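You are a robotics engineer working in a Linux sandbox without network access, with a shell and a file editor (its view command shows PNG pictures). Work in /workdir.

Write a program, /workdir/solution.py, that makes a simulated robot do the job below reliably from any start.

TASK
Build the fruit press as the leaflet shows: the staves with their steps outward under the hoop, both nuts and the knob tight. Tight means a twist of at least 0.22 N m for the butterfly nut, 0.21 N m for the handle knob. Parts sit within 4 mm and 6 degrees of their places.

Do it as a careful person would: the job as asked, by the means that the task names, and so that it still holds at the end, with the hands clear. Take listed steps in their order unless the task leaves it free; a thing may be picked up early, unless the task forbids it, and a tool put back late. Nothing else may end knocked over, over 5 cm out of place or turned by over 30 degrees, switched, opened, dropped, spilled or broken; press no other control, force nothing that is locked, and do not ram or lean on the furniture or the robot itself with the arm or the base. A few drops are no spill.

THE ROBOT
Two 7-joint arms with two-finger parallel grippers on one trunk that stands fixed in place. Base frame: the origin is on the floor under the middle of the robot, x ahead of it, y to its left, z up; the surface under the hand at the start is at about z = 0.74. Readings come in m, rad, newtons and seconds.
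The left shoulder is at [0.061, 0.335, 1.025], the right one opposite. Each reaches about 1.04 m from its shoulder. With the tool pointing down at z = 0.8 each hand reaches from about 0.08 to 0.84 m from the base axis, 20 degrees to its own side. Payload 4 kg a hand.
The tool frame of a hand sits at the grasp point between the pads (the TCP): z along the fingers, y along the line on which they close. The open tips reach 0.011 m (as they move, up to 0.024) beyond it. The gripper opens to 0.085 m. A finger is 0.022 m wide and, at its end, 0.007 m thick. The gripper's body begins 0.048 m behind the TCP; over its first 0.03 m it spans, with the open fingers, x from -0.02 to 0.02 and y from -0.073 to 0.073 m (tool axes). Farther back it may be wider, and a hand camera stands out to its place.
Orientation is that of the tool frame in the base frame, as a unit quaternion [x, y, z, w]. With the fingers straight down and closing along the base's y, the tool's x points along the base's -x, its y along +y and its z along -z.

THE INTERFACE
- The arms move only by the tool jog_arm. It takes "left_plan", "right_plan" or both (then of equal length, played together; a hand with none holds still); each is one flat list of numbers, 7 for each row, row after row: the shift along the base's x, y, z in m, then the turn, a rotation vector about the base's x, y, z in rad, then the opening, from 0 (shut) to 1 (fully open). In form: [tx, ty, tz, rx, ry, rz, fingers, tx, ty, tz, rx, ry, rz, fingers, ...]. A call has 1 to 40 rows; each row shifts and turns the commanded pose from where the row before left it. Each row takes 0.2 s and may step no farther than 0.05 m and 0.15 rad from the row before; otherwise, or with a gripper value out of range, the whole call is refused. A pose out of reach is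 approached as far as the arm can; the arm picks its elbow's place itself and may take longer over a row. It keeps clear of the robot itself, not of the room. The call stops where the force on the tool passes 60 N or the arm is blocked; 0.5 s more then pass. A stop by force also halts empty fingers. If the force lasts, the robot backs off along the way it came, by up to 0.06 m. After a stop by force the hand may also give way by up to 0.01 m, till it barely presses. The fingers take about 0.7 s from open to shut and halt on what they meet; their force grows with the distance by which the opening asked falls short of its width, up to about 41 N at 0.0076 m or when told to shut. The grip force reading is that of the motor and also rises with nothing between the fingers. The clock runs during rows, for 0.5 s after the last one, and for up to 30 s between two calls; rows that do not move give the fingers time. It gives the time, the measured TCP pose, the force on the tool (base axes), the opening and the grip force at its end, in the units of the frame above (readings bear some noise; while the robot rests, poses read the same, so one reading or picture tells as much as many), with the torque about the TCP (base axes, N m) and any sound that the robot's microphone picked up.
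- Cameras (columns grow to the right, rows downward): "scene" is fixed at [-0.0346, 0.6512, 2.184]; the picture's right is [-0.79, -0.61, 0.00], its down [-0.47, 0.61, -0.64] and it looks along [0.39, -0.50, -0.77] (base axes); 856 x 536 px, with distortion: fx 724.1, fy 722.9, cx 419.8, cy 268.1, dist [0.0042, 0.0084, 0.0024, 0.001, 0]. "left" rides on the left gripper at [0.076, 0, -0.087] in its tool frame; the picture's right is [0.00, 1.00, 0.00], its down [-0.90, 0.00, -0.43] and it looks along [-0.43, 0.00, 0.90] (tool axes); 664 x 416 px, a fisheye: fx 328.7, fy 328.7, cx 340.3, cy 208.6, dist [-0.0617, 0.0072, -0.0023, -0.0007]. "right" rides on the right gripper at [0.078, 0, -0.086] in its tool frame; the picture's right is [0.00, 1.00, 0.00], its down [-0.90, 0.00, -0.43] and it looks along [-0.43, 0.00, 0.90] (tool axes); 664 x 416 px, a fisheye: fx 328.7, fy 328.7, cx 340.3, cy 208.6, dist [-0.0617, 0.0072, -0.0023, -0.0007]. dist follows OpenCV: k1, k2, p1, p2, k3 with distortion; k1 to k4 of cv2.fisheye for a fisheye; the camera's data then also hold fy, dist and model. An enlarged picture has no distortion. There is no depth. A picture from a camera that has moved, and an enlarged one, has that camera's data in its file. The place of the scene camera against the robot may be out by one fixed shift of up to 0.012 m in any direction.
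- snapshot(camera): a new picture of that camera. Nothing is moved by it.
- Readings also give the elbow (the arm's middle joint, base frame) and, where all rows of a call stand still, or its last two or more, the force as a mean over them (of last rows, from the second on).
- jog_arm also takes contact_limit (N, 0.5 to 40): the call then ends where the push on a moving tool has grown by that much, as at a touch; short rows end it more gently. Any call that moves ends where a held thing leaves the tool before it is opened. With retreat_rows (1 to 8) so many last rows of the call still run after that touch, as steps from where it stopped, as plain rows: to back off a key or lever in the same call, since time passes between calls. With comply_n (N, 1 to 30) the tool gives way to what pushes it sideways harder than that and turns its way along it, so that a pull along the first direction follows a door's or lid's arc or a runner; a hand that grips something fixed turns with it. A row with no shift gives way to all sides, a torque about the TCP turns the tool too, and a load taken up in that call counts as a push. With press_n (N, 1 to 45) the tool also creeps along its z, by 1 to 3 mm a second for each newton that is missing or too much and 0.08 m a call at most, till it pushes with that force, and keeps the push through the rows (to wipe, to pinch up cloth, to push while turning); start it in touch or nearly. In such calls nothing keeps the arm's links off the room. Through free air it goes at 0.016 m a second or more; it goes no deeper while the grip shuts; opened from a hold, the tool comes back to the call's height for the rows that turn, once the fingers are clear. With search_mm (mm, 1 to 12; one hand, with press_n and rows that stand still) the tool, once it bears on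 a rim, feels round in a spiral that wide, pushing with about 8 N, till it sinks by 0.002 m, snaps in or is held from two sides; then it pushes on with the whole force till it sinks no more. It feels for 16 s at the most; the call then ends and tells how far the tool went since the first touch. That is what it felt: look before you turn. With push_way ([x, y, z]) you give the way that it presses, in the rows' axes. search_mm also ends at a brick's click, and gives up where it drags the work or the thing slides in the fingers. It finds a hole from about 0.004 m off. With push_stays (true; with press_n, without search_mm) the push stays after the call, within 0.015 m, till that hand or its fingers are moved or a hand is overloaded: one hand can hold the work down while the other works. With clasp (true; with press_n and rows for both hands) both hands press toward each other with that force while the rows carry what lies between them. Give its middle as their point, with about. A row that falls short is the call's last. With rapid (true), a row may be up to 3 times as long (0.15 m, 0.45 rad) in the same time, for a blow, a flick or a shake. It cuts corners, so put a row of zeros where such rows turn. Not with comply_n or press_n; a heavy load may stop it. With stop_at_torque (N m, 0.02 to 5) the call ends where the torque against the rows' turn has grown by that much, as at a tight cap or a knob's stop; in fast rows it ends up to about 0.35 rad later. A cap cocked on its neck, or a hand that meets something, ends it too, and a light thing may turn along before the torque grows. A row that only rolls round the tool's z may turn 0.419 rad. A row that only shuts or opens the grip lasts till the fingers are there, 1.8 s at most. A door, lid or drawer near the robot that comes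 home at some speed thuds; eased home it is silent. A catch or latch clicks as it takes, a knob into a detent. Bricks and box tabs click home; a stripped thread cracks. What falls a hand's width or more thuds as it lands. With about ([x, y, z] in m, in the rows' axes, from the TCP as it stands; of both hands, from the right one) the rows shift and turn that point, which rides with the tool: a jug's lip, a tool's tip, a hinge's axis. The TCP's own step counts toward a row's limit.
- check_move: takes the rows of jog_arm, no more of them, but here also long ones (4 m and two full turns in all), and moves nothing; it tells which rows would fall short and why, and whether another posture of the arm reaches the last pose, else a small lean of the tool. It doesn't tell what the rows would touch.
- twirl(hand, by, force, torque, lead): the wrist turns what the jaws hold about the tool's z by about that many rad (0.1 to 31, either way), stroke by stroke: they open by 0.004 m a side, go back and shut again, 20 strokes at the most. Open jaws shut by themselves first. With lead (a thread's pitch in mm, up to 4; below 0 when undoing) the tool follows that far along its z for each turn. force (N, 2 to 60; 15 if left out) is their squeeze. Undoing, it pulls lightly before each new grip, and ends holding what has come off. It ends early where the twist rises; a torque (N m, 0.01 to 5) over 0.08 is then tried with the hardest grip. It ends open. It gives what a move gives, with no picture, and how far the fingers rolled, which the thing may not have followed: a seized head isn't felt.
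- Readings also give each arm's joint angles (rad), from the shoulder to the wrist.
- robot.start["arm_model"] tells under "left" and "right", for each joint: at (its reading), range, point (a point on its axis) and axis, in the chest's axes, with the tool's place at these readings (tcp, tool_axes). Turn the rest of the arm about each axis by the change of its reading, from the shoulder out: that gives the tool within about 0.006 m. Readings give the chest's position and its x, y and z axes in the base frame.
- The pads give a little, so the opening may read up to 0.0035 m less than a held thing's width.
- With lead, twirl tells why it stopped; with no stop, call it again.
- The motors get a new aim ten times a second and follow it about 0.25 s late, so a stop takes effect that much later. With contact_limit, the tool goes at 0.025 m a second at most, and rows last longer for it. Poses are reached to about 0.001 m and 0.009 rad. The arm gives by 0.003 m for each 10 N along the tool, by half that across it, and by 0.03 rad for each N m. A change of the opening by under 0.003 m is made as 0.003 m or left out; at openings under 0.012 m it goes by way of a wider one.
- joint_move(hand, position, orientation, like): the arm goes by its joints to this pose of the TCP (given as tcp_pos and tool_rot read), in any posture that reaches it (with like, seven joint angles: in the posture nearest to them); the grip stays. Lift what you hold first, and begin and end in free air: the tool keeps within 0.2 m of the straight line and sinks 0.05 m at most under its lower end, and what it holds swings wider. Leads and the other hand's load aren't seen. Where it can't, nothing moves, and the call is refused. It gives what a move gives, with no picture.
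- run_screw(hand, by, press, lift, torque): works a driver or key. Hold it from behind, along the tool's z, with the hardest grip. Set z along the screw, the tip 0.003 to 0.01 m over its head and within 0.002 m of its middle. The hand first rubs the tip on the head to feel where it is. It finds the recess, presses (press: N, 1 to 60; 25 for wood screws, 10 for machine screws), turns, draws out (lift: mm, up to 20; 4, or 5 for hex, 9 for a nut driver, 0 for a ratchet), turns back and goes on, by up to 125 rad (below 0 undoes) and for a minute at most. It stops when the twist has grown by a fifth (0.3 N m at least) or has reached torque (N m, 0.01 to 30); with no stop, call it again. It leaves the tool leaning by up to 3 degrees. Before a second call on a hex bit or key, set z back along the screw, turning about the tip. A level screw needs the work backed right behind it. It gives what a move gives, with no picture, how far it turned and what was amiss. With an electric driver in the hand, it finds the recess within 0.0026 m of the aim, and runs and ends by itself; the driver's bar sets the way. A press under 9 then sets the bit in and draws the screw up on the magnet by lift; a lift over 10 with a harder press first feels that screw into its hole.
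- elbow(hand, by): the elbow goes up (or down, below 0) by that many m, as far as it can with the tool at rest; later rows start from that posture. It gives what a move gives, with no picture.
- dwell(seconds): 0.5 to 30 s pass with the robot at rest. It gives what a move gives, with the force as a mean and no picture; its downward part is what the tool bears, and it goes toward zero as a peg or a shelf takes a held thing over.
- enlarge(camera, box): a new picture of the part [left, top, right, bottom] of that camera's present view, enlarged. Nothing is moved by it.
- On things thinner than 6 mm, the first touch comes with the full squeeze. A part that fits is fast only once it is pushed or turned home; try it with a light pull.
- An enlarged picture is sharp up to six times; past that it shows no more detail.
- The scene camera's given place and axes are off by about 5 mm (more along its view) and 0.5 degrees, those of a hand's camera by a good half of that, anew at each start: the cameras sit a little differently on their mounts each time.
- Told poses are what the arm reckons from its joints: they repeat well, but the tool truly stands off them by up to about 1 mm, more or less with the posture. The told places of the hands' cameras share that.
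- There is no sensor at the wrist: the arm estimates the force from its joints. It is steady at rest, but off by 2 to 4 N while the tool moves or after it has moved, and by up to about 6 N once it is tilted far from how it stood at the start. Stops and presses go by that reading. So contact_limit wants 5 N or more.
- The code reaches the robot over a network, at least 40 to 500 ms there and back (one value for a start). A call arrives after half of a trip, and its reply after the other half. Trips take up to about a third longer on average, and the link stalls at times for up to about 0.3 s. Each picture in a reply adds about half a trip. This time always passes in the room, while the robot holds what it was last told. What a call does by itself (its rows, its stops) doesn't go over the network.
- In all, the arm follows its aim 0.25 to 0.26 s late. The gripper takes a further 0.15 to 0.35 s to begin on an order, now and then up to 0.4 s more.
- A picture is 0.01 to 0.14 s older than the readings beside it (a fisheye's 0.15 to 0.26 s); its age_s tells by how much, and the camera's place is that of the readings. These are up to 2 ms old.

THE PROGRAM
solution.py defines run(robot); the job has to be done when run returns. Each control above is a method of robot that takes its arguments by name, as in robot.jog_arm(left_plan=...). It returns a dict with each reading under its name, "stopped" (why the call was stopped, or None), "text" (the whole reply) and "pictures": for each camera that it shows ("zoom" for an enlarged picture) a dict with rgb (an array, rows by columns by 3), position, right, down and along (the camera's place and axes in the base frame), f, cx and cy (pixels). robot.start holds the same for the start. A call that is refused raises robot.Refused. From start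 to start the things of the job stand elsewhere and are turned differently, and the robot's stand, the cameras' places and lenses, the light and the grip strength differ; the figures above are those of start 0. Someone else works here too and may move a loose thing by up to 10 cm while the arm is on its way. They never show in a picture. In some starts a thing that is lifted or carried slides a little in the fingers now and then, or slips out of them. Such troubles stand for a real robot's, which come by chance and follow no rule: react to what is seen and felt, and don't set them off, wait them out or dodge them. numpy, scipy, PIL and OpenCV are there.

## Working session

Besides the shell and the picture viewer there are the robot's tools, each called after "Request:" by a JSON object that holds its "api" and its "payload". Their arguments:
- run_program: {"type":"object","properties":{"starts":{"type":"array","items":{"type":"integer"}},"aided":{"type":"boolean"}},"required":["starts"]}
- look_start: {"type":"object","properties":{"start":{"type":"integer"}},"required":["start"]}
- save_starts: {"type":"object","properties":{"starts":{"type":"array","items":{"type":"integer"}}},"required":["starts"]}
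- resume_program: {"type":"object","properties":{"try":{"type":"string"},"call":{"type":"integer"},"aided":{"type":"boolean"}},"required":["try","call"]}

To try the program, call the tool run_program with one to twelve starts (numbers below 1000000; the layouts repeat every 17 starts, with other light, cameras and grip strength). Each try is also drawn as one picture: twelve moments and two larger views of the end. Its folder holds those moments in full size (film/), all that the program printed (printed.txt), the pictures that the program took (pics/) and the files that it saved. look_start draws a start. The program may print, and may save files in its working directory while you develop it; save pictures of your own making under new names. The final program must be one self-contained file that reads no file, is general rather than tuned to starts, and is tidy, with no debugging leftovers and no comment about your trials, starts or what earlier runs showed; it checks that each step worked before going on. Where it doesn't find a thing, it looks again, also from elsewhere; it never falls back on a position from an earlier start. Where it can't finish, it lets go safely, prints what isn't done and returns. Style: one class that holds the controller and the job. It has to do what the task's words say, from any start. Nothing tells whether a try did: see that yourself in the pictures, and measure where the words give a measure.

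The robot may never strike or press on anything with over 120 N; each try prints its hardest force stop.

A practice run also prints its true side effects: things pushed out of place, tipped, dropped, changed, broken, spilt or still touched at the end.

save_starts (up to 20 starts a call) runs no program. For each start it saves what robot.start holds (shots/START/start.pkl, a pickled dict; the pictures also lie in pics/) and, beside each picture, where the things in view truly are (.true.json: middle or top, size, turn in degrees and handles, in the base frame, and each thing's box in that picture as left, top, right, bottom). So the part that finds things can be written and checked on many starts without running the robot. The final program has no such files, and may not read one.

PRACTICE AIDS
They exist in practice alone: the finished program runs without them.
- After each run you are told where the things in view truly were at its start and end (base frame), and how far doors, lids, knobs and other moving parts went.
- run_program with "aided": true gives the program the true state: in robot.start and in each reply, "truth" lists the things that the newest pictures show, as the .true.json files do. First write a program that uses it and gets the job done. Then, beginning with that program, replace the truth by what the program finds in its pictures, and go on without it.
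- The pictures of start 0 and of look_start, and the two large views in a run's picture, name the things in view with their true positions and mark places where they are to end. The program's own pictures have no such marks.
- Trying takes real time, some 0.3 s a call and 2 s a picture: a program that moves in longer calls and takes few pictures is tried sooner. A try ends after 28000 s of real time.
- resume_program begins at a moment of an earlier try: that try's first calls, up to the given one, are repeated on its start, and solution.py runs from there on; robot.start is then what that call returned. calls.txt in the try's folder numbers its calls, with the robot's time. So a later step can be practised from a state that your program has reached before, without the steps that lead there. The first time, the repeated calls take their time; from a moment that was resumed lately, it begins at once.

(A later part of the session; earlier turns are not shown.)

```bash
cd /workdir; cat src/a_geometry.py src/b_shapes.py
```

```text
"""Builds the table-top fruit press from its loose parts, in the leaflet's order.

Every part has a small solid model. The hand cameras first find the parts by colour and outline; the
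models' edges are then fitted to enlarged pictures before each grasp and before each insertion, so that
the held part and its seat are always measured against each other in one picture.

A pose is a 4x4 matrix. Models are written in mm, everything else is in m, rad and N.
"""
import contextlib
import functools
import itertools
from types import SimpleNamespace as Record

import cv2
import numpy as np
from numpy.linalg import inv, norm
from scipy.spatial import ConvexHull, KDTree
from scipy.spatial.transform import Rotation

MM = 0.001
DEG = np.pi / 180


# ---------------------------------------------------------------- poses

def pose(x=0.0, y=0.0, z=0.0, rx=0.0, ry=0.0, rz=0.0):
    """The pose with this position and rotation vector."""
    matrix = np.eye(4)
    matrix[:3, :3] = Rotation.from_rotvec((rx, ry, rz)).as_matrix()
    matrix[:3, 3] = x, y, z
    return matrix


def numbers(matrix):
    """Position and rotation vector of a pose."""
    return np.r_[matrix[:3, 3], Rotation.from_matrix(matrix[:3, :3]).as_rotvec()]


def pose_of_axes(position, x, y, z):
    return pose(*position, *Rotation.from_matrix(np.column_stack((x, y, z))).as_rotvec())


def apply(matrix, points):
    return np.asarray(points) @ matrix[:3, :3].T + matrix[:3, 3]


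def unit(vectors):
    return vectors / np.maximum(norm(vectors, axis=-1, keepdims=True), 1e-12)


def wrap(angle):
    return (angle + np.pi) % (2 * np.pi) - np.pi


def heading(vector):
    return np.arctan2(vector[1], vector[0])


def raised(matrix, height):
    return pose(z=height) @ matrix


def grid(*axes):
    return np.stack(np.meshgrid(*axes, indexing="ij"), -1).reshape(-1, len(axes))


DOWN = pose(rx=np.pi)
HALF_TURN = pose(rz=np.pi)


# ---------------------------------------------------------------- solid models

def rectangle(x0, x1, y0, y1, z):
    return np.array([(x0, y0, z), (x1, y0, z), (x1, y1, z), (x0, y1, z)], float)


def circle(radius, z, x=0.0, corners=48):
    angles = np.arange(corners) * 2 * np.pi / corners
    return np.column_stack((x + radius * np.cos(angles), radius * np.sin(angles), np.full(corners, z)))


def loft(sections, colour=None, rims=None, sides=True, hole=False, solid=True, rounded=False, turn=0.0):
    """A convex body (or a hole) through cross-sections that run counter-clockwise, from the bottom up.

    Its edges are rows of: start, end, the normals of both faces, and whether it shows only as an outline.
    """
    here = apply(pose(rz=turn), np.array(sections) * MM)
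    ahead = np.roll(here, -1, 1)
    count = here.shape[1]
    walls = unit(np.cross((ahead - here)[:-1] + (ahead - here)[1:], np.diff(here + ahead, axis=0)))
    walls *= -1 if hole else 1
    lid = np.tile(unit(np.cross(here[-1], ahead[-1]).sum(0)), (1, count, 1))
    faces = np.concatenate((walls[:1] if hole else -lid, walls, lid))
    edges = [np.zeros((0, 13))]
    for k in range(len(here)) if rims is None else rims:
        edges.append(np.column_stack((here[k], ahead[k], faces[k], faces[k + 1], np.full(count, rounded))))
    for k in range(len(walls) if sides and not hole else 0):
        edges.append(np.column_stack((here[k], here[k + 1], walls[k], np.roll(walls[k], 1, 0),
                                      np.full(count, count > 12))))
    corners = here[:, ::max(1, count // 24)].reshape(-1, 3) if solid and not hole else None
    return Record(edges=np.vstack(edges), corners=corners, colour=colour)


def box(x0, x1, y0, y1, z0, z1, colour=None, **options):
    return loft([rectangle(x0, x1, y0, y1, z) for z in (z0, z1)], colour, **options)


def lathe(profile, colour=None, x=0.0, corners=48, **options):
    return loft([circle(radius, z, x, corners) for radius, z in profile], colour, **options)


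def plate(outline, y0, y1, colour=None, **options):
    """A flat body with this outline in x and z, between two planes of y."""
    return loft([[(x, y, z) for x, z in outline] for y in (y1, y0)], colour, **options)


def strewn(solids, spacing):
    """Points and their normals, strewn about this far apart over the coloured ones among the solids."""
    hulls = [ConvexHull(solid.corners) for solid in solids if solid.colour is not None]
    if not hulls:
        return np.zeros((2, 0, 3))
    triangles = np.vstack([hull.points[hull.simplices] for hull in hulls])
    normals = np.vstack([hull.equations[:, :3] for hull in hulls])
    areas = norm(np.cross(triangles[:, 1] - triangles[:, 0], triangles[:, 2] - triangles[:, 0]), axis=1) / 2
    chosen = np.searchsorted(np.cumsum(areas), np.arange(spacing ** 2 / 2, areas.sum(), spacing ** 2))
    shares = np.random.default_rng(0).dirichlet((1, 1, 1), len(chosen))
    return (shares[:, :, None] * triangles[chosen]).sum(1), normals[chosen]


def model(pieces, spacing=2.0):
    """Joins pieces: points along their edges for the pictures, and convex hulls for sight and clearance."""
    edges = np.vstack([piece.edges for piece in pieces])
    counts = np.maximum(1, np.round(norm(edges[:, 3:6] - edges[:, :3], axis=1) / (spacing * MM))).astype(int)
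    along = np.concatenate([(np.arange(count) + 0.5) / count for count in counts])
    edges = np.repeat(edges, counts, 0)
    spans = edges[:, 3:6] - edges[:, :3]
    solids = [piece for piece in pieces if piece.corners is not None]
    hulls = [np.unique(ConvexHull(piece.corners).equations.round(6), axis=0) for piece in solids]
    points = edges[:, :3] + along[:, None] * spans
    low, high = points.min(0), points.max(0)
    bulk = np.vstack([points, *(piece.corners for piece in solids), strewn(solids, 3 * spacing * MM)[0]])
    bulk = bulk[np.unique(np.floor(bulk / (4 * MM)), axis=0, return_index=True)[1]]
    return Record(points=points, tangents=unit(spans), normals=edges[:, 6:12].reshape(-1, 2, 3),
                  smooth=edges[:, 12] > 0, solids=solids, bulk=bulk, planes=np.vstack(hulls),
                  firsts=np.cumsum([0] + [len(hull) for hull in hulls[:-1]]),
                  low=low, high=high, middle=(low + high) / 2, radius=norm(high - low) / 2)


def distances(shape, points):
    """How far each point is outside each solid of a model (negative inside)."""
    return np.maximum.reduceat(points @ shape.planes[:, :3].T + shape.planes[:, 3], shape.firsts, axis=1)


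def skin(shape, count):
    """About so many points and normals, strewn over the coloured surface of a model."""
    area = sum(ConvexHull(solid.corners).area for solid in shape.solids if solid.colour is not None)
    points, normals = strewn(shape.solids, np.sqrt(area / count))
    bare = distances(shape, points + 0.3 * MM * normals).min(1) > 0
    return points[bare], normals[bare]


def hidden(shape, points, eye):
    """Which points the model hides from the eye, all in the model's frame."""
    rays = eye - points
    share = np.clip(((shape.middle - points) * rays).sum(1) / (rays * rays).sum(1), 0, 1)
    result = norm(points + share[:, None] * rays - shape.middle, axis=1) < shape.radius
    if result.any():
        points, rays = points[result] + 0.3 * MM * unit(rays[result]), rays[result]
        slope = rays @ shape.planes[:, :3].T
        slope[np.abs(slope) < 1e-12] = 1e-12
        crossing = -(points @ shape.planes[:, :3].T + shape.planes[:, 3] + 0.1 * MM) / slope
        enters = np.maximum.reduceat(np.where(slope < 0, crossing, 0), shape.firsts, axis=1)
        leaves = np.minimum.reduceat(np.where(slope > 0, crossing, 1), shape.firsts, axis=1)
        result[result] = (np.maximum(enters, 0) < np.minimum(leaves, 1)).any(1)
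    return result


# ---------------------------------------------------------------- the parts

POST = 98.1
SLOT_ANGLES = (18 + 36 * np.arange(10)) * DEG
BOTH_ENDS = (0, np.pi)


def basin_model():
    """The posts stand on its x axis and the spout points along -y."""
    pieces = [lathe([(81.8, 0), (86, 24)], "red", corners=96),
              lathe([(82, 5), (82, 24)], corners=96, hole=True, rims=[1]),
              lathe([(74.2, 5), (74.2, 27.8)], corners=96, rims=[1], sides=False, solid=False),
              lathe([(41.8, 5), (41.8, 27.8)], hole=True, rims=[1]),
              box(-15, 15, -117, -84, 8, 16, "red", rims=[1], sides=False)]
    for angle in SLOT_ANGLES:
        pieces.append(loft([rectangle(49.92, 61.23, -14.13, 14.13, 26.3), rectangle(48.75, 62.4, -15.3, 15.3, 27.8)],
                           hole=True, turn=angle))
    for end in BOTH_ENDS:
        pieces += [box(80, 112, -20, 20, 0, 5, "red", rims=[1], sides=False, turn=end),
                   lathe([(11, 4), (11, 26)], "red", POST, 16, rims=[], sides=False, turn=end),
                   lathe([(6.9, 26), (6.9, 140)], None, POST, 24, rims=[1], turn=end),
                   lathe([(4, 140), (4, 177.3), (3.2, 178.3)], None, POST, 24, rims=[2], turn=end)]
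    return model(pieces, 2.5)


def stave_model():
    """Its step faces +y."""
    top = [rectangle(-14, 14, -5.5, 0.9, 79), rectangle(-14, 14, -5.5, 0.9, 95), rectangle(-11.4, 11.4, -5.5, -3, 102)]
    return model([box(-14, 14, -5.5, 5.5, 0, 79, "wood"), loft(top, "wood", rims=[1, 2])], 2)


def hoop_model():
    """Its lugs lie on the y axis."""
    pieces = [lathe([(62.1, 0), (62.1, 15.5)], corners=96, solid=False, rounded=True),
              lathe([(59.1, 0), (59.1, 15.5)], corners=96, hole=True, rounded=True)]
    pieces += [box(-6.8, 6.8, 62, 83.8, 0.5, 14, "red", rounded=True, turn=end) for end in BOTH_ENDS]
    pieces += [box(59.5, 61.3, -8, 8, 0.3, 15.2, "red", rims=[], sides=False, turn=k * 15 * DEG) for k in range(24)]
    return model(pieces, 2)


def beam_model():
    """The beam along x, with the press plate below it and the screw above."""
    pieces = [box(-112, 112, -16, 16, 40, 62, "wood"),
              lathe([(46, 0), (46, 14)], "wood"),
              lathe([(13.4, 62), (13.4, 67)], corners=6, turn=30 * DEG),
              lathe([(6, 67), (6, 85.5)], corners=16, rims=[], sides=False),
              lathe([(10, 85.5), (10, 88.7)], corners=32),
              box(-5, 5, -5, 5, 88.7, 98),
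              lathe([(4, 100), (4, 111.3), (3.2, 112.3)], corners=24, rims=[2])]
    pieces += [lathe([(4.76, 40), (4.76, 62)], None, POST, 24, hole=True, rims=[1], turn=end) for end in BOTH_ENDS]
    return model(pieces, 1.5)


def handle_model():
    pieces = [lathe([(13, 0), (13, 12)], "red", corners=32), box(-5.1, 5.1, -5.1, 5.1, 0, 12, hole=True, rims=[1])]
    for end in BOTH_ENDS:
        pieces += [lathe([(6, 0), (8.9, 3), (8.9, 9), (6, 12)], "red", 58.2, 24, rims=[1, 2, 3], turn=end),
                   box(10, 58, -5.8, 5.8, 2.5, 9.3, "red", turn=end)]
    return model(pieces, 1)


def nut_model():
    wing = [(7, 3), (12.6, 3.7), (18.8, 12), (18.8, 20), (12.7, 20), (7, 10.7)]
    pieces = [lathe([(9, 0), (7.5, 10.7)], "brass", corners=32),
              lathe([(4.4, 0), (4.4, 10.7)], corners=24, hole=True, rims=[1])]
    return model(pieces + [plate(wing, -1.8, 1.8, "brass", turn=end) for end in BOTH_ENDS], 0.7)


def knob_model():
    flutes = 1 + 0.028 * np.cos(np.arange(48) * np.pi / 2)
    profile = [(14.95, 0), (14.95, 15), (14.07, 18.3), (9, 21.4)]
    return model([loft([circle(radius * flutes, z) for radius, z in profile], "black", rims=[0, 2, 3])], 1)


SHAPES = {"basin": basin_model(), "stave": stave_model(), "hoop": hoop_model(), "beam": beam_model(),
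          "handle": handle_model(), "nut": nut_model(), "knob": knob_model(),
          "rack": model([box(-94, 94, -17, 17, 0, 19, "wood")]),
          "leaflet": model([plate([(0, 0), (175, 0), (141, 265)], -211, 211, "paper")], 10)}


# ---------------------------------------------------------------- the robot

HANDS = ("left", "right")
SIDE = {"left": 1, "right": -1}
SHOULDER = {hand: np.array([0.061, 0.335 * SIDE[hand], 1.025]) for hand in HANDS}
UPPER_ARM, FOREARM, WRIST_TO_TCP = 0.4208, 0.3143, 0.3095
FULL_WIDTH = 0.0852
NOMINAL_MOUNT = pose_of_axes((0.0764, 0, -0.0863), (0, 1, 0), (-0.9026, 0, -0.4305), (-0.4305, 0, 0.9026))


def tip_reach(width):
    """How far the fingertips stand beyond the TCP at this opening."""
    return (11 + 57.15 * (np.cos(np.arcsin(width / (114.3 * MM) - 0.1)) - 0.764)) * MM


@functools.lru_cache(maxsize=256)
def gripper_model(width, whole=True):
    """The fingers at this opening, in the tool frame; whole adds the wrist and what it carries."""
    half, tip = width / MM / 2, tip_reach(width) / MM
    root = tip - 37.4
    pieces = [loft([rectangle(-20, 20, -45, 45, -98), rectangle(-20, 20, -45, 45, -80),
                    rectangle(-20, 20, -12, 12, -47)])]
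    for end in BOTH_ENDS:
        pieces += [loft([rectangle(-x, x, half, half + 6.6, z) for x, z in ((11, root), (11, tip - 3), (8, tip))],
                        turn=end),
                   box(-8, 8, half + 6.6, half + 15.5, root, tip - 7, turn=end),
                   loft([rectangle(-19.5, 19.5, 6, 19, -72), rectangle(-19.5, 19.5, half, half + 13, root)], turn=end),
                   loft([rectangle(-14, 14, 40, 70, -75), rectangle(-14, 14, half, half + 31, root)], turn=end)]
    if whole:
        pieces += [lathe([(40, -300), (40, -96)], corners=12), box(38, 102, -14, 14, -118, -80),
                   box(-56, -30, -20, 20, -118, -82), box(0, 83, -56, 56, -167, -142)]
    return model(pieces, 6)


def pads_model():
    """The wide-open pads in detail, from which a hand camera learns how it sits on its mount."""
    arc = [(6.3 + 4.7 * np.cos(angle), 6.3 + 4.7 * np.sin(angle)) for angle in np.linspace(0, np.pi / 2, 5)]
    outline = [(-11, -26.4), (11, -26.4)] + arc + [(-x, z) for x, z in reversed(arc)]
    pieces = []
    for end in BOTH_ENDS:
        pieces += [plate(outline, 44.16, 49.2, sides=False, turn=end),
                   plate(outline, 42.6, 44.16, rims=[1], sides=False, turn=end)]
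    for piece in pieces:
        piece.edges = piece.edges[np.maximum(piece.edges[:, 2], piece.edges[:, 5]) > -20 * MM]
    return model(pieces, 1)


def strain(hand, tool):
    """How awkward a pose is for the arm with its elbow up; infinite where it is out of reach."""
    wrist = tool[:3, 3] - WRIST_TO_TCP * tool[:3, 2] - SHOULDER[hand]
    stretch, tilt = norm(wrist), np.arccos(np.clip(-tool[2, 2], -1, 1))
    if not 0.3 < stretch < 0.728 or tilt > 58 * DEG:
        return np.inf
    outward = wrist / stretch
    foot = (UPPER_ARM ** 2 - FOREARM ** 2 + stretch ** 2) / (2 * stretch)
    elbow = foot * outward + np.sqrt(UPPER_ARM ** 2 - foot ** 2) * unit((0, 0, 1) - outward[2] * outward)
    forearm = unit(wrist - elbow) @ tool[:3, :3]
    bend, roll = np.arccos(forearm[2]), abs(heading(forearm))
    bent_down = np.cross(unit(wrist - elbow), tool[:3, 2]) @ unit(np.cross((0, 0, 1), outward))
    if bent_down < 0.33 or bend > 1.97 or roll > 2.65:
        return np.inf
    return 1.5 * tilt + 0.1 * roll + 2 * max(0, roll - 2.1) + 30 * max(0, stretch - 0.69) + 3 * max(0, bend - 1.85)


def tool_at(arm, angles):
    """The pose of an arm's tool, in the chest's frame, at these joint angles."""
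    place = np.eye(4)
    for point, axis, turn in zip(np.array(arm["point"]), np.array(arm["axis"]), angles - arm["at"]):
        place = place @ pose(*point, *axis * turn) @ pose(*-point)
    return place @ pose_of_axes(arm["tcp"], *arm["tool_axes"])


def drawn_in(hand, tool):
    """The pose itself if the arm reaches it, or else the first that it does on the way to its shoulder."""
    inward = unit((SHOULDER[hand] - tool[:3, 3]) * (1, 1, 0))
    nearer = (pose(*inward * distance) @ tool for distance in np.arange(0, 0.25, 0.005))
    return next((option for option in nearer if np.isfinite(strain(hand, option))), tool)


def ascent(hand, tool, height):
    """The way up from a pose to a height: straight up, and inward where the arm's reach demands it."""
    rise = max(0.0, height - tool[2, 3])
    if np.isfinite(strain(hand, raised(tool, rise))):
        return [raised(tool, rise)]
    return [drawn_in(hand, raised(tool, part)) for part in np.linspace(0, rise, 2 + int(rise / 0.05))[1:]]


def tilt_and_swing(hand, tool, roll=0.0):
    """An orientation as a tilt from straight down and a heading, wound so that the wrist is near this roll."""
    axis = np.cross((0, 0, -1), tool[:3, 2])
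    tilt = unit(axis) * np.arctan2(norm(axis), -tool[2, 2])
    bearing = heading(tool[:3, 3] - WRIST_TO_TCP * tool[:3, 2] - SHOULDER[hand]) + roll
    return np.r_[tilt[:2], bearing + wrap(heading(pose(0, 0, 0, *-tilt)[:3, :3] @ tool[:3, 0]) - bearing)]


def roll_of(hand, tool):
    """How far the wrist is wound counter-clockwise, seen from above, from the middle of its range."""
    return wrap(tilt_and_swing(hand, tool)[2] - heading(tool[:3, 3] - WRIST_TO_TCP * tool[:3, 2] - SHOULDER[hand]))


def glide(hand, start, goal, roll, pace):
    """Poses, one for each row, that ease from start to goal without winding the wrist past its end."""
    first = np.r_[start[:3, 3], tilt_and_swing(hand, start, roll)]
    change = np.r_[goal[:3, 3], tilt_and_swing(hand, goal)] - first
    if abs(wrap(change[5])) < 0.3:
        change[5] = wrap(change[5])
    rows = max(norm(change[:3]) / pace, norm(change[3:]) / 0.135, 1)
    count = int(rows + 2.99) if rows > 1 else 1
    speeds = np.minimum(np.minimum(np.arange(count) + 1, count - np.arange(count)), 3)
    states = first + np.cumsum(speeds)[:, None] / speeds.sum() * change
    return [pose(*state[:5]) @ pose(rz=state[5]) @ DOWN for state in states]


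# ---------------------------------------------------------------- how the parts are held and where they go

def grasp(centre, yaw, tilt, depth, width, final=True, cost=0.0):
    """Pads that meet a part round centre and close along its y turned by yaw; their tips go depth farther (mm).

    A final grasp is good for fitting the part; the others serve only to move it.
    """
    place = pose(*np.array(centre) * MM, rz=yaw * DEG) @ pose(ry=tilt * DEG) @ DOWN
    beyond = (depth - 5.7 * abs(np.sin(2 * tilt * DEG))) * MM
    return Record(place=place @ pose(z=beyond - tip_reach(width * MM)), width=width * MM, final=final, cost=cost)


def off_the_table(place, grip):
    """A grasp on a part at this place, lifted as far as the fingertips need to clear the table."""
    tool = place @ grip.place
    lift = max(0.0, TABLE + 1.5 * MM - apply(tool, gripper_model(round(grip.width, 3)).bulk)[:, 2].min())
    return Record(place=inv(place) @ raised(tool, lift), width=grip.width, final=grip.final and lift < MM,
                  cost=grip.cost + (200 * lift if lift < 6 * MM else np.inf))


def alike(one, other):
    """Whether two grasps put the fingers in much the same places."""
    return norm((one.place - other.place)[:3, 3]) < 0.015 and abs(one.place[:3, 1] @ other.place[:3, 1]) > 0.9


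def fallen_grasps(height, yaws, depth, width):
    """Steep grasps, for a part that lies on its side or on its head."""
    return [grasp((0, 0, height), yaw + flip, sign * tilt, depth, width, False, 0.5)
            for yaw in yaws for flip in FLIPS for sign in (1, -1) for tilt in (35, 45, 55, 70, 90, 110, 135)]


TILTS = (0, 6, -6, 12, -12, 18, -18, 25, -25)
FLIPS = (0, 180)
GRASPS = {
    "stave": [grasp((0, -2.3, 91.5), flip, tilt, 10.5, 6.4) for flip in FLIPS for tilt in TILTS]
    + [grasp((0, -1, 88), 90 + flip, tilt, 10.5, 28, False, 0.5) for flip in FLIPS for tilt in TILTS]
    + [grip for height in (12, 35, 62, 85) for grip in fallen_grasps(height, [90], 3, 28)]
    + fallen_grasps(62, [0], 9, 11),
    "hoop": [grasp((0, 75.5 * end, 7.5), -90 * end + flip, tilt, 5.5, 13.6, not flip)
             for end in (1, -1) for flip in FLIPS for tilt in TILTS],
    "beam": [grasp((26 * np.cos(flip * DEG), 0, 52), flip, tilt, 9, 32) for flip in FLIPS for tilt in TILTS],
    "handle": [grasp((0, 0, 6.5), flip + yaw, tilt, 4.5, 26, cost=abs(yaw) / 10)
               for flip in FLIPS for yaw in (0, 20, -20) for tilt in TILTS],
    "nut": [grasp((0, 0, 16), 90 + flip, tilt, 7, 37.6, not tilt) for flip in FLIPS for tilt in TILTS]
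    + [grasp((0, 0, 6), flip, tilt, 3, 17, False, 0.5) for flip in FLIPS for tilt in TILTS]
    + fallen_grasps(15, [75, 90, 105], 3, 37.4),
    "knob": [grasp((0, 0, 9), yaw, tilt, 6, 29.7, not tilt) for yaw in range(15, 360, 30) for tilt in TILTS]
    + fallen_grasps(9, range(15, 180, 30), 6, 29.7),
    "basin": [grasp((63.2 * np.cos(yaw * DEG), 63.2 * np.sin(yaw * DEG), 18), yaw + 90 + flip, 0, 7, 45.6)
              for yaw in range(0, 360, 10) for flip in FLIPS],
}

# A nut runs down its stud by the tips of its wings; round its hub, the pads' edges can drive the wings hard.
HUB_GRASPS = [grasp((0, 0, 6), flip, 0, 3, 17) for flip in FLIPS]

SLOTS = [pose(rz=angle) @ pose(55.57 * MM, 0, 9 * MM, rz=-90 * DEG) for angle in SLOT_ANGLES]
RACK_SLOTS = [pose(36 * MM * k, 0, 5 * MM) for k in range(-2, 3)]
UPRIGHT, LEANING, LYING = ([pose(rx=angle * DEG) for angle in angles] for angles in ((0,), (28, -28), (90, -90)))
ANY_WAY = np.arange(0, 360, 15) * DEG

# The leaflet's steps: what is done, with which kind of part, and every way it may sit, in the basin's frame.
STEPS = (("the five staves away from the spout", "stave", SLOTS[:5]),
         ("the five staves on the spout's side", "stave", SLOTS[5:]),
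         ("the hoop", "hoop", [pose(z=88 * MM, rz=end) for end in BOTH_ENDS]),
         ("the beam", "beam", [pose(z=100 * MM, rz=end) for end in BOTH_ENDS]),
         ("the butterfly nuts", "nut", [pose(x * MM, 0, 162 * MM, rz=yaw) for x in (POST, -POST) for yaw in ANY_WAY]),
         ("the handle", "handle", [pose(z=188.5 * MM, rz=end) for end in BOTH_ENDS]),
         ("the knob", "knob", [pose(z=200.3 * MM, rz=yaw) for yaw in ANY_WAY[::2]]))

THREADED, REVERSIBLE = ("nut", "knob"), ("hoop", "handle")
PITCH, THREAD_LENGTH = 1.25 * MM, 7.3 * MM
TWIST, TWIST_WHEN_SLIPPING = 0.45, 0.33

# For each part: the height above its seat at which it begins to engage.
ENTRY = {"stave": 18.8 * MM, "hoop": 23 * MM, "beam": 38.3 * MM, "nut": 16.3 * MM, "handle": 24 * MM, "knob": 12 * MM}

# For each thing: the colour by which it is sought, and the headings that are tried, in degrees.
LOOKS = {"leaflet": ("paper", range(-30, 31, 3)), "basin": ("red", range(0, 360, 6)), "beam": ("wood", range(0, 180, 5)),
         "rack": ("wood", range(0, 180, 5)), "hoop": ("red", range(0, 180, 6)), "handle": ("red", range(0, 180, 6)),
         "stave": ("wood", range(0, 360, 6)), "nut": ("brass", range(0, 180, 10)), "knob": ("black", (0, 15))}
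```

```bash
cd /workdir; cat dev/sim.py dev/st.py dev/build.sh dev/debug.py dev/x.py dev/rep.sh; cat src/c_pictures.py
```

```text
from off import *
exec(open('/workdir/src/d_builder.py').read())
class Fake:
    class Refused(Exception): pass
    start=pickle.load(open('/workdir/shots/0/start.pkl','rb'))
class Dry(PressBuilder):
    out=''
    def debug(s,*a): pass
    def take(s,hand,thing,grip): s.tool[hand]=s.where(thing)@grip.place; thing.parent,thing.place,thing.grasp=hand,inv(grip.place),grip
    def go(s,hand,*g,**k): s.tool[hand]=g[-1]
    def move(s,hand,*g,**k): s.tool[hand]=g[-1]
    def set_width(s,*a): pass
    def observe(s,*a): pass
    def refit(s,*a): pass
    def picture(s,*a): pass
    def tighten(s,*a): pass
    def check_in_seat(s,*a): pass
    def survey(s): pass
    def prepare(s): s.surveys=1; return True
    def jog(s,*a,**k): pass
    def withdraw(s): return True
    def set_down(s,hand,t,place): s.out+=f' [{t.name} {hand[0]} ->{np.round(place[:2,3],2)}]'; t.parent,t.place=None,place
    def draw_basin(s,goal):
        p=s.things['basin'].place; PressBuilder.draw_basin(s,goal); s.out+=f' <drag {np.round((goal-p)[:2,3],2)} L{norm(goal[:2,3]-SHOULDER["left"][:2]):.3f} R{norm(goal[:2,3]-SHOULDER["right"][:2]):.3f}>'
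    def insert(s,hand,t,seat):
        s.out+=f' {t.kind[0]}{hand[0].upper()}{round(np.arccos(-t.grasp.place[2,2])/DEG) or ""}'; t.parent,t.place,t.seat='basin',seat,seat
def world(s,cls=Dry):
    b=cls(Fake()); T=truth(s); st=[]; k=0
    for t in T:
        y=t['yaw']*DEG; P=pose(*t['centre'][:2],TABLE,rz=y); n=t['name'].split()[-1]
        if n=='basin': b.things[n].place=P@pose(y=.0155)
        elif n=='stave': st.append(P)
        elif n=='nut': k+=1; b.things[f'nut {k}'].place=P
        else: b.things[n].place=P
    for r in (1,2):
        mids=[P for P in st if sum(norm(Q[:3,3]-P[:3,3])<.075 and abs((inv(P)@Q)[1,3])<.006 for Q in st)==5]
        b.things[f'rack {r}'].place=mids[r-1]
    b.things['knob'].place=pose(.5,-.52,TABLE); b.things['leaflet'].place=pose(.86,0,TABLE)
    b.tabletop=None; b.table_edge=min(b.bulk(b.things.values())[:,0].min()-.02, EDGE.get(s,1))
    return b
EDGE={}
if __name__=='__main__':
  for s in map(int,sys.argv[1:]) if sys.argv[1:] else range(17):
    b=world(s); t0=time.time(); b.run()
    print(s,f'edge {b.table_edge:.2f}',b.out,round(time.time()-t0,1),flush=True)
from sim import *
def state(run, call, cls=Dry):
    b = cls(Fake()); S = pickle.load(open(f'/workdir/runs/{run}/states.pkl','rb'))
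    st = pickle.loads(S[call if call > 0 else max(S)]); th = st.pop("things"); b.__dict__.update(st)
    for n, d in th.items(): b.things[n].__dict__.update(d)
    return b
def why(b, thing):
    place = b.where(thing); obstacles = np.vstack((b.bulk(b.others([thing])), apply(place, thing.shape.bulk)))
    for hand, grip in itertools.product(HANDS, GRASPS[thing.kind]):
        tool = place @ grip.place; tilt = np.arccos(-tool[2,2]) / DEG
        if tilt < 60 and np.isfinite(strain(hand, tool)):
            g = gripper_model(round(grip.width + b.GAP, 3))
            print(hand, 'w', grip.width, 'tilt', round(tilt), 'gtilt', round(np.arccos(-grip.place[2,2]) / DEG), 'at', np.round(grip.place[:3,3]*1000), 'strain', round(strain(hand, tool), 2), 'sight', round((tool @ NOMINAL_MOUNT)[2, 2], 2), 'low', round((apply(tool, g.bulk)[:, 2].min() - TABLE) * 1000, 1), 'appr', b.approachable(hand, tool, grip.width + b.GAP, obstacles))
#!/bin/bash
# build.sh [final | extra.py]
cd /workdir
if [ "$1" = final ]; then cat src/[a-z]_*.py > solution.py; else cat src/[a-z]_*.py dev/debug.py $1 > solution.py; fi
python3 -m py_compile solution.py && wc -l solution.py


# ======================================================================== dev only
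import pickle, traceback, time as _time
_Base = PressBuilder
def _log(*a):
    with open("log.txt", "a") as f: print(*a, file=f)
class PressBuilder(_Base):
    n = 0; calls = 0; SAVE = True
    def debug(self, *a): _log("   ", *a)
    def call(self, control, **k):
        t0 = _time.time(); r = _Base.call(self, control, **k); self.calls += 1; self.spent = getattr(self, 'spent', {}); self.spent[control] = round(self.spent.get(control, 0) + _time.time() - t0, 1)
        if control not in ("enlarge", "snapshot"):
            h = k.get("hand") or ("left" if "left_plan" in k else "right")
            o = {a: b for a, b in k.items() if not a.endswith("_plan") and a != "hand"}
            _log(f"#{self.calls} t{r['time']:.0f} {control[:5]} {h[0]} n{len(k.get(h + '_plan', [])) // 7}", o or "", r[h + "_tcp_pos"], "F", r[h + "_contact_force"], *(["M", r[h + "_moment"]] if getattr(self, "moments", 0) else []), "w", r[h + "_width"], "q", " ".join(f"{q:.1f}" for q in r[h + "_joint angles"]), "el", round(r[h + "_elbow"][2], 2), ("STOP " + r["stopped"].replace("the force on the tool changed by as much as", "limit")[8:90]) if r["stopped"] else "")
            if control != "jog_arm" or "search_mm" in k: _log("      TEXT", " | ".join(l for l in r["text"].split("\n") if not l.startswith(("left_", "right_", "chest", "time"))))
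        else: self._pic = list(r["pictures"].values())[-1] if control == "snapshot" else r["pictures"]["zoom"]
        self.last = r
        try:
            st = {a: b for a, b in self.__dict__.items() if a in ("opening", "mount", "table_edge", "surveys")}; st["tabletop"] = None
            st["things"] = {n: {a: b for a, b in t.__dict__.items() if a not in ("shape", "views")} for n, t in self.things.items()}
            self.states = getattr(self, "states", {}); self.states[self.calls] = pickle.dumps(st)
        except Exception as e: _log("state", e)
        return r
    def picture(self, hand, points=None):
        v = _Base.picture(self, hand, points); self.n += 1; v.n = self.n; v.rgb = self._pic["rgb"]; v.im = None
        d = {a: b for a, b in self._pic.items() if a != "rgb"}; d.update(width=v.width, mount=self.mount[hand], hand=hand, call=self.calls, things={n: (t.parent, t.place, self.where(t)) for n, t in self.things.items()})
        pickle.dump(d, open(f"v{v.n:03d}.pkl", "wb")); cv2.imwrite(f"v{v.n:03d}.jpg", v.rgb[:, :, ::-1], [1, 95])
        return v
    def match(self, views, things, frame, limits, *a, **k):
        m, ag = _Base.match(self, views, things, frame, limits, *a, **k)
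        if views[0].fisheye is None and not getattr(self, "quiet", 0):
            for v in views[:1]:
                if v.im is None: v.im = np.ascontiguousarray(v.rgb[:, :, ::-1])
                pts = visible_edges(v, [(s, m @ p) for s, p in self.bodies(things)], self.bodies(self.others(things)) + [(gripper_model(v.width, False), v.tool)])[0]
                for u in project(v, pts): cv2.circle(v.im, tuple(np.round(u * 16).astype(int)), 12, (255, 255, 0) if things[0].parent else (0, 255, 0), -1, cv2.LINE_AA, 4)
                cv2.imwrite(f"o{v.n:03d}.jpg", v.im, [1, 88])
            _log(f"    v{v.n} fit {things[0].name}+{len(things) - 1} ag {ag:.2f} n {len(pts)} d", np.round(numbers(inv(frame) @ m @ frame) * 1000, 1))
        return m, ag
    def survey(self, *a, **k):
        _Base.survey(self, *a, **k)
        _log("SURVEY edge", round(self.table_edge, 3), {t.name: None if t.place is None else np.round(numbers(t.place), 3)[[0, 1, 5]].tolist() for t in self.children(None)})
    def search_anyhow(self, views, thing):
        self.quiet = 1; t0 = _time.time(); _log("SEARCH", thing.name, "views", views[0].n, views[-1].n)
        try: _Base.search_anyhow(self, views, thing)
        finally: self.quiet = 0; _log("  took", round(_time.time() - t0))
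    def restore(self, path, call):
        st = pickle.loads(pickle.load(open(path, "rb"))[call]); th = st.pop("things"); self.__dict__.update(st)
        for n, d in th.items(): self.things[n].__dict__.update(d)
def run(robot):
    np.set_printoptions(suppress=True, linewidth=200)
    for h in HANDS:
        if h not in robot.start['pictures']: robot.start['pictures'][h] = robot.snapshot(camera=h)['pictures'][h]
    b = PressBuilder(robot); t0 = _time.time()
    try: MAIN(b)
    except Exception: _log(traceback.format_exc()); print(traceback.format_exc()[-100:])
    _log("real", round(_time.time() - t0), getattr(b, "spent", "")); pickle.dump(getattr(b, "states", {}), open("states.pkl", "wb"))
def MAIN(b): b.run()
def MAIN(b):
    b.restore("/workdir/runs/036_start53/states.pkl", 270)
    b.robot.start.setdefault("arm_model", pickle.load(open("/workdir/shots/0/start.pkl", "rb"))["arm_model"])
    b.reading.setdefault("chest position", [0, 0, 1.0247])
    b.things["stave 10"].misses = []; b.berth = b.things["basin"].place[:2, 3]
    b.tabletop = (MAP_X > b.table_edge + 0.004)[:, None] & (np.abs(MAP_Y) < 0.55)
    b.persist(b.advance, "stave", b.open_seats(STEPS[1][2]))
    b.withdraw()
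#!/bin/bash
# compact report of runs
for d in /workdir/runs/$1_*; do echo "== $d $(tail -1 $d/log.txt)"; grep -E "SETBACK|Traceback|Error|TEXT|STOP" $d/log.txt | grep -v "limit was asked" | grep -v "fingers rolled: [0-9.]* | strokes: [0-9]*$" | cut -c1-200 | head -${2:-20}; grep -E "^    gap" $d/log.txt | awk '{printf "%s%s ", substr($2,1,1), $NF} END {print ""}'
python3 - $d <<'PY'
import sys,re,collections
m=collections.defaultdict(list)
for l in open(sys.argv[1]+'/log.txt'):
    x=re.match(r'    v(\d+) fit (\w+)[ \d]*\+(\d+) ag ([\d.]+)',l)
    if x: m[x[2]].append((float(x[4]),int(x[1])))
print(' '.join(f"{k}:{sorted(v)[0][0]}(v{sorted(v)[0][1]})/{sorted(v)[len(v)//2][0]}" for k,v in m.items()))
PY
done
# ---------------------------------------------------------------- pictures

def make_view(picture, mount, width):
    """A picture with its camera's true pose and the features in which edges and colours are sought."""
    told = pose_of_axes(picture["position"], picture["right"], picture["down"], picture["along"])
    tool = told @ inv(NOMINAL_MOUNT)
    red, green, blue = cv2.split(np.log(cv2.GaussianBlur(picture["rgb"].astype(np.float32), (0, 0), 0.8) + 20))
    return Record(tool=tool, camera=tool @ mount, width=width, f=picture["f"], centre=(picture["cx"], picture["cy"]),
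                  fisheye=picture["dist"][:4] if picture.get("model") == "fisheye" else None,
                  features=np.dstack(((red + green + blue) / 3, 1.5 * (red - green), 1.5 * (green - blue))))


def project(view, points):
    """Pixels of points that are given in the base frame."""
    local = apply(inv(view.camera), points)
    if view.fisheye is None:
        scale = 1 / np.maximum(local[:, 2], 1e-4)
    else:
        radius = np.maximum(np.hypot(local[:, 0], local[:, 1]), 1e-9)
        angle = np.arctan2(radius, local[:, 2])
        scale = angle * np.polyval([*view.fisheye[::-1], 1], np.minimum(angle, 1.3) ** 2) / radius
    return local[:, :2] * scale[:, None] * view.f + view.centre


def in_picture(view, pixels):
    inside = ((pixels > 4) & (pixels < np.array(view.features.shape[1::-1]) - 5)).all(1)
    return inside if view.fisheye is None else inside & (norm(pixels - view.centre, axis=1) < 0.94 * view.f)


def visible_edges(view, bodies, blockers):
    """Points and tangents of those edges of the bodies that the camera sees. A body is a model and its pose."""
    eye = view.camera[:3, 3]
    points, tangents = [], []
    for shape, place in bodies:
        facing = np.einsum("ijk,ik->ij", shape.normals, unit(apply(inv(place), eye) - shape.points))
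        seen = np.where(shape.smooth, facing.prod(1) < 0, facing.max(1) > 0.02)
        points.append(apply(place, shape.points[seen]))
        tangents.append(shape.tangents[seen] @ place[:3, :3].T)
    points, tangents = np.vstack(points), np.vstack(tangents)
    keep = in_picture(view, project(view, points)) & (norm(np.cross(tangents, unit(points - eye)), axis=1) > 0.25)
    for shape, place in bodies + blockers:
        keep[keep] = ~hidden(shape, apply(inv(place), points[keep]), apply(inv(place), eye))
    return points[keep], tangents[keep]


def edge_strengths(view, points, tangents, frame, span):
    """The picture's contrast within span pixels across each edge, and how the edge shifts as the frame moves."""
    pixels = project(view, points)
    along = unit(project(view, points + 1e-4 * tangents) - pixels)
    across = along[:, ::-1] * (-1, 1)
    axes = frame[:3, :3].T
    motions = [*axes, *(np.cross(axis, points - frame[:3, 3]) for axis in axes)]
    shifts = np.column_stack([((project(view, points + 1e-5 * motion) - pixels) * across).sum(1) / 1e-5
                              for motion in motions])
    line = pixels[:, None] + np.arange(-span - 1, span + 2)[:, None] * across[:, None]
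    values = sum(cv2.remap(view.features, (line + side * along[:, None]).astype(np.float32), None, cv2.INTER_LINEAR,
                           borderMode=cv2.BORDER_REPLICATE) for side in (-2, 0, 2)) / 3
    return norm(values[:, 2:] - values[:, :-2], axis=2), shifts


def ridges(strengths):
    """The strengths with all but their clear local maxima set to zero."""
    inner = strengths[:, 1:-1]
    return np.pad(inner * ((inner >= strengths[:, :-2]) & (inner > strengths[:, 2:]) & (inner > 0.03)), ((0, 0), (1, 1)))


def telling_edges(shifts, limits):
    """Indices of 400 edge points, drawn so that every way of moving is witnessed by equally many."""
    travel = shifts * limits
    leverage = np.cumsum((travel @ inv(travel.T @ travel + len(travel) * np.eye(6)) * travel).sum(1))
    return np.searchsorted(leverage, (np.arange(400) + 0.5) / 400 * leverage[-1])


def vote(strengths, shifts, limits, tolerance):
    """The motion, within the limits, that brings most edges onto contrast."""
    span = strengths.shape[1] // 2
    travel = limits * np.percentile(np.abs(shifts), 80, axis=0)
    step = max(1.5, tolerance, travel.max() / 15)
    counts = (travel / step).astype(int) * (travel >= np.sort(travel)[-3])
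    motions = grid(*(np.linspace(-limit, limit, 2 * count + 1) * (count > 0) for limit, count in zip(limits, counts)))
    reward = np.minimum(ridges(strengths) / 0.15, 1)
    reward = np.max([np.roll(reward, k, 1) * np.exp(-0.5 * (k / step) ** 2) for k in range(-8, 9)], axis=0)
    columns = (motions.astype(np.float32) @ shifts.T.astype(np.float32) + span + 0.5).astype(np.int32)
    total = reward[np.arange(len(shifts)), np.clip(columns, 0, 2 * span)].mean(1)
    return motions[np.argmax(total - 0.02 * ((motions / limits) ** 2).sum(1))]


def nearest_edges(strengths):
    """Offset, in pixels, and weight of the most likely edge on each line."""
    span = strengths.shape[1] // 2
    offsets = np.arange(-span, span + 1)
    peaks = ridges(strengths)
    best = np.clip(np.argmax(np.sqrt(peaks) * np.exp(-1.4 * (offsets / span) ** 2), axis=1), 1, 2 * span - 1)
    rows = np.arange(len(best))
    before, top, after = (strengths[rows, best + k] for k in (-1, 0, 1))
    fraction = np.clip(0.5 * (before - after) / np.minimum(before - 2 * top + after, -1e-9), -0.5, 0.5)
    return offsets[best] + fraction, np.minimum(peaks[rows, best] / 0.15, 1)


def fit_edges(views, bodies, blockers, frame, limits):
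    """Moves bodies as one, by about the limits along and round the frame's axes at most, to match the views.

    Returns that motion, in the base frame, and the share of the visible edges that the pictures bear out.
    """
    limits = np.array(limits, float)
    motion = np.zeros(6)
    for stage, reach in enumerate((None, 5, 3.4, 2.5, 2.5)):
        if stage < 2:
            begun = frame @ pose(*motion) @ inv(frame)
            moved = [(shape, begun @ place) for shape, place in bodies]
            sights = [(view, *visible_edges(view, moved, blockers(view))) for view in views]
            sights = [sight for sight in sights if len(sight[1]) > 20]
            if not sights:
                return np.eye(4), 0.0
            tolerance = max(1.2, *(0.3 * MM * view.f / norm(points - view.camera[:3, 3], axis=1).mean()
                                   for view, points, _ in sights))
        if stage == 0:
            farthest = max(np.abs(edge_strengths(*sight, frame, 1)[1] * limits).sum(1).max() for sight in sights)
            reach = min(110, 8 + farthest) / tolerance
        now = frame @ pose(*motion)
        since = now @ inv(frame) @ inv(begun)
        found = [edge_strengths(view, apply(since, points), tangents, now, round(reach * tolerance))
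                 for view, points, tangents in sights]
        strengths, shifts = (np.vstack(part) for part in zip(*found))
        telling = telling_edges(shifts, limits)
        if stage == 0:
            motion = vote(strengths[telling], shifts[telling], limits, tolerance)
            continue
        offsets, weights = nearest_edges(strengths)
        prior, step = (6 * tolerance / limits) ** 2, np.zeros(6)
        for _ in range(6):
            trust = weights / (1 + ((offsets - shifts @ step) / (reach * tolerance / 4)) ** 2) ** 1.5
            step = np.linalg.solve(shifts.T @ (shifts * trust[:, None]) + np.diag(prior),
                                   shifts.T @ (trust * offsets) - prior * motion)
        motion = numbers(pose(*motion) @ pose(*step))
    agreed = (weights > 0) & (np.abs(offsets - shifts @ step) < tolerance)
    return frame @ pose(*motion) @ inv(frame), agreed[telling].mean()


# ---------------------------------------------------------------- maps of the table

TABLE = 0.74
CELL = 2 * MM
MAP_X, MAP_Y = np.arange(0.2, 1.0, CELL), np.arange(-0.72, 0.64, CELL)
LEVELS = (4 * MM, 10 * MM, 50 * MM)


def stands(place):
    """Whether a thing at this place stands upright on the table."""
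    return place[2, 2] > np.cos(3 * DEG) and abs(place[2, 3] - TABLE) < 4 * MM


def settled(place):
    """Where a part that is let go at this place comes to rest: one that leans only a little rights itself."""
    return pose(*place[:2, 3], TABLE, rz=heading(place[:3, 0])) if place[2, 2] > 0.8 else place


def outline_mask(view, bodies, margin):
    """The pixels that the bodies cover, widened by a margin."""
    mask = np.zeros(view.features.shape[:2], np.uint8)
    for shape, place in bodies:
        for solid in shape.solids:
            corners = solid.corners
            if len(corners) <= 12:
                corners = np.vstack([(corners[:, None] * share + corners * (1 - share)).reshape(-1, 3)
                                     for share in (0, 0.25, 0.5)])
            pixels = project(view, apply(place, corners))
            cv2.fillConvexPoly(mask, cv2.convexHull(pixels.round().astype(np.int32)), 1)
    return cv2.dilate(mask, np.ones((2 * margin + 1, 2 * margin + 1), np.uint8)) > 0


def add_maps(view):
    """Gives a wide view its colour pictures, and the pixel and weight of every map cell at each level."""
    shape = len(MAP_X), len(MAP_Y)
    view.cells, view.weights = [], []
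    for level in LEVELS:
        points = grid(MAP_X, MAP_Y, [TABLE + level])
        pixels = project(view, points)
        view.cells.append(pixels.reshape(*shape, 2).astype(np.float32))
        weights = in_picture(view, pixels) * (0.3 / norm(points - view.camera[:3, 3], axis=1)) ** 4
        view.weights.append(weights.reshape(shape).astype(np.float32))
    view.fingers = outline_mask(view, [(gripper_model(view.width, False), view.tool)], 10)
    on_table = (view.weights[0] > 0) & (np.abs(MAP_X - 0.6) < 0.15)[:, None] & (np.abs(MAP_Y) < 0.55)
    columns, rows = view.cells[0][on_table].astype(int).T
    grey = np.median(view.features[rows, columns][~view.fingers[rows, columns]], axis=0)
    luma, redness, yellowness = cv2.split(view.features - grey)
    luma = luma - cv2.medianBlur(np.clip(luma * 40 + 128, 0, 255).astype(np.uint8), 61) / np.float32(40) + 3.2
    warm = np.clip((redness + yellowness - 0.25) / 0.5, 0, 1)
    view.colours = {"red": np.clip((redness - 0.25) / 0.4, 0, 1), "wood": np.clip((yellowness - 0.2) / 0.3, 0, 1),
                    "brass": np.clip((yellowness - 0.4 * redness - 0.1) / 0.3, 0, 1), "warm": warm,
                    "black": np.clip((-luma - 0.1) / 0.35, 0, 1) * (1 - warm), "paper": np.clip(luma / 0.15, -1, 1)}
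    return view


def colour_maps(views, colour, known):
    """At each level, how strongly the views show this colour at each cell; known bodies are left out."""
    total, weight = np.zeros((2, len(LEVELS), len(MAP_X), len(MAP_Y)), np.float32)
    for view in views:
        clear = (~(view.fingers | outline_mask(view, known, 3))).astype(np.float32)
        for k, cells in enumerate(view.cells):
            both = cv2.remap(np.dstack((view.colours[colour] * clear, clear)), cells, None, cv2.INTER_LINEAR)
            total[k] += both[..., 0] * view.weights[k]
            weight[k] += both[..., 1] * view.weights[k]
    return total / (weight + 0.02)


def stencil(bodies):
    """At each level, square pictures that are positive inside the bodies' coloured solids and negative round them."""
    reach = max(norm(apply(place, shape.points)[:, :2], axis=1).max() for shape, place in bodies)
    steps = np.arange(-int(reach / CELL) - 7, int(reach / CELL) + 8) * CELL
    gap = np.full((len(LEVELS), len(steps), len(steps)), 1.0)
    for k, (shape, place) in itertools.product(range(len(LEVELS)), bodies):
        coloured = [solid.colour is not None for solid in shape.solids]
        gaps = distances(shape, apply(inv(place), grid(steps, steps, [LEVELS[k]])))[:, coloured].min(1)
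        gap[k] = np.minimum(gap[k], gaps.reshape(gap[k].shape))
    inside = (gap < 0) & (gap > -8 * MM)
    outside = (gap > 4 * MM) & (gap < 12 * MM) & inside.any((1, 2), keepdims=True)
    return (inside / inside.sum() - outside / outside.sum()).astype(np.float32)


def best_matches(maps, stencils, yaws, allowed, count):
    """The best few (score, pose) of stencils on maps, at least 2 cm apart."""
    middle = (stencils.shape[1] - 1) / 2
    best, best_yaw = np.full(allowed.shape, -1, np.float32), np.zeros(allowed.shape)
    for yaw in yaws:
        turn = cv2.getRotationMatrix2D((middle, middle), yaw / DEG, 1)
        score = sum(cv2.filter2D(level, -1, cv2.warpAffine(kernel, turn, kernel.shape), borderType=cv2.BORDER_CONSTANT)
                    for level, kernel in zip(maps, stencils) if kernel.any())
        best_yaw[score > best] = yaw
        best = np.maximum(best, score)
    best[~allowed] = -1
    matches = []
    for _ in range(count):
        row, column = np.unravel_index(best.argmax(), best.shape)
        matches.append((float(best[row, column]), pose(MAP_X[row], MAP_Y[column], TABLE, rz=best_yaw[row, column])))
        cv2.circle(best, (int(column), int(row)), 10, -1, -1)
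    return matches


def colour_evidence(view, colour, known, tabletop):
    """A picture that is 1 on this colour and -1 on others, and 0 off the table and wherever known bodies are."""
    columns, rows = view.cells[0][tabletop & (view.weights[0] > 0)].round().astype(int).T
    free = np.zeros(view.fingers.shape, np.uint8)
    free[rows, columns] = 1
    free = cv2.morphologyEx(free, cv2.MORPH_CLOSE, np.ones((5, 5), np.uint8)) > 0
    free &= ~(view.fingers | outline_mask(view, known, 1))
    return ((2 * view.colours[colour] - 1) * free).astype(np.float32)


def outline_scores(views, evidence, surface, positions, turns):
    """For many poses at once, how much more of the sought colour than of others their outlines enclose."""
    points, normals = (np.swapaxes(turns.as_matrix() @ vectors.T, 1, 2) for vectors in surface)
    points = points + positions[:, None]
    scores = -np.maximum(TABLE - 2 * MM - points[..., 2].min(1), 0) / 0.03
    for view, picture in zip(views, evidence):
        pixels = project(view, points.reshape(-1, 3)).reshape(len(points), -1, 2).astype(np.float32)
        facing = np.maximum((normals * unit(view.camera[:3, 3] - positions)[:, None]).sum(2), 0)
        scores += (cv2.remap(picture, pixels, None, cv2.INTER_LINEAR) * facing).mean(1) * 4 / len(views)
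    return scores


def fit_outline(views, evidence, shape, seeds, random):
    """Poses in any attitude whose outlines enclose the colour best, bred from random ones that touch the seed points."""
    points, normals = skin(shape, 260)
    surface = points - shape.middle, normals
    turns = Rotation.from_quat(random.normal(size=(1500, 4)))
    positions = random.choice(seeds, len(turns)) - turns.apply(random.choice(surface[0], len(turns)))
    scores = outline_scores(views, evidence, surface, positions, turns)
    for count, rounds, step in ((300, 20, 0.5), (100, 40, 0.3), (40, 80, 0.15), (20, 60, 0.05)):
        best = np.argsort(-scores)[:count]
        positions, turns, scores = positions[best], turns[best], scores[best]
        for _ in range(rounds):
            change = random.normal(size=(count, 6)) * step * random.random((count, 6)) ** 2
            tried = positions + change[:, :3] * shape.radius / 2, turns * Rotation.from_rotvec(2 * change[:, 3:])
            gained = outline_scores(views, evidence, surface, *tried)
            better = (gained > scores)[:, None]
            positions, scores = np.where(better, tried[0], positions), np.maximum(gained, scores)
            turns = Rotation.from_quat(np.where(better, tried[1].as_quat(), turns.as_quat()))
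    found = []
    for k in np.argsort(-scores):
        place = pose(*positions[k], *turns[k].as_rotvec()) @ pose(*-shape.middle)
        if all(norm(np.abs(place[:3, :3].T @ other[:3, :3]) - np.eye(3)) > 0.3
               or norm(apply(place, shape.middle) - apply(other, shape.middle)) > 0.008 for _, other in found):
            found.append((scores[k], place))
    return found[:3]


def likenesses(shape, place):
    """The pose and those that are turned from it by half a turn about the shape's middle, which look much alike."""
    turns = (np.eye(4), HALF_TURN, DOWN, HALF_TURN @ DOWN)
    return [place @ pose(*shape.middle) @ turn @ pose(*-shape.middle) for turn in turns]
```

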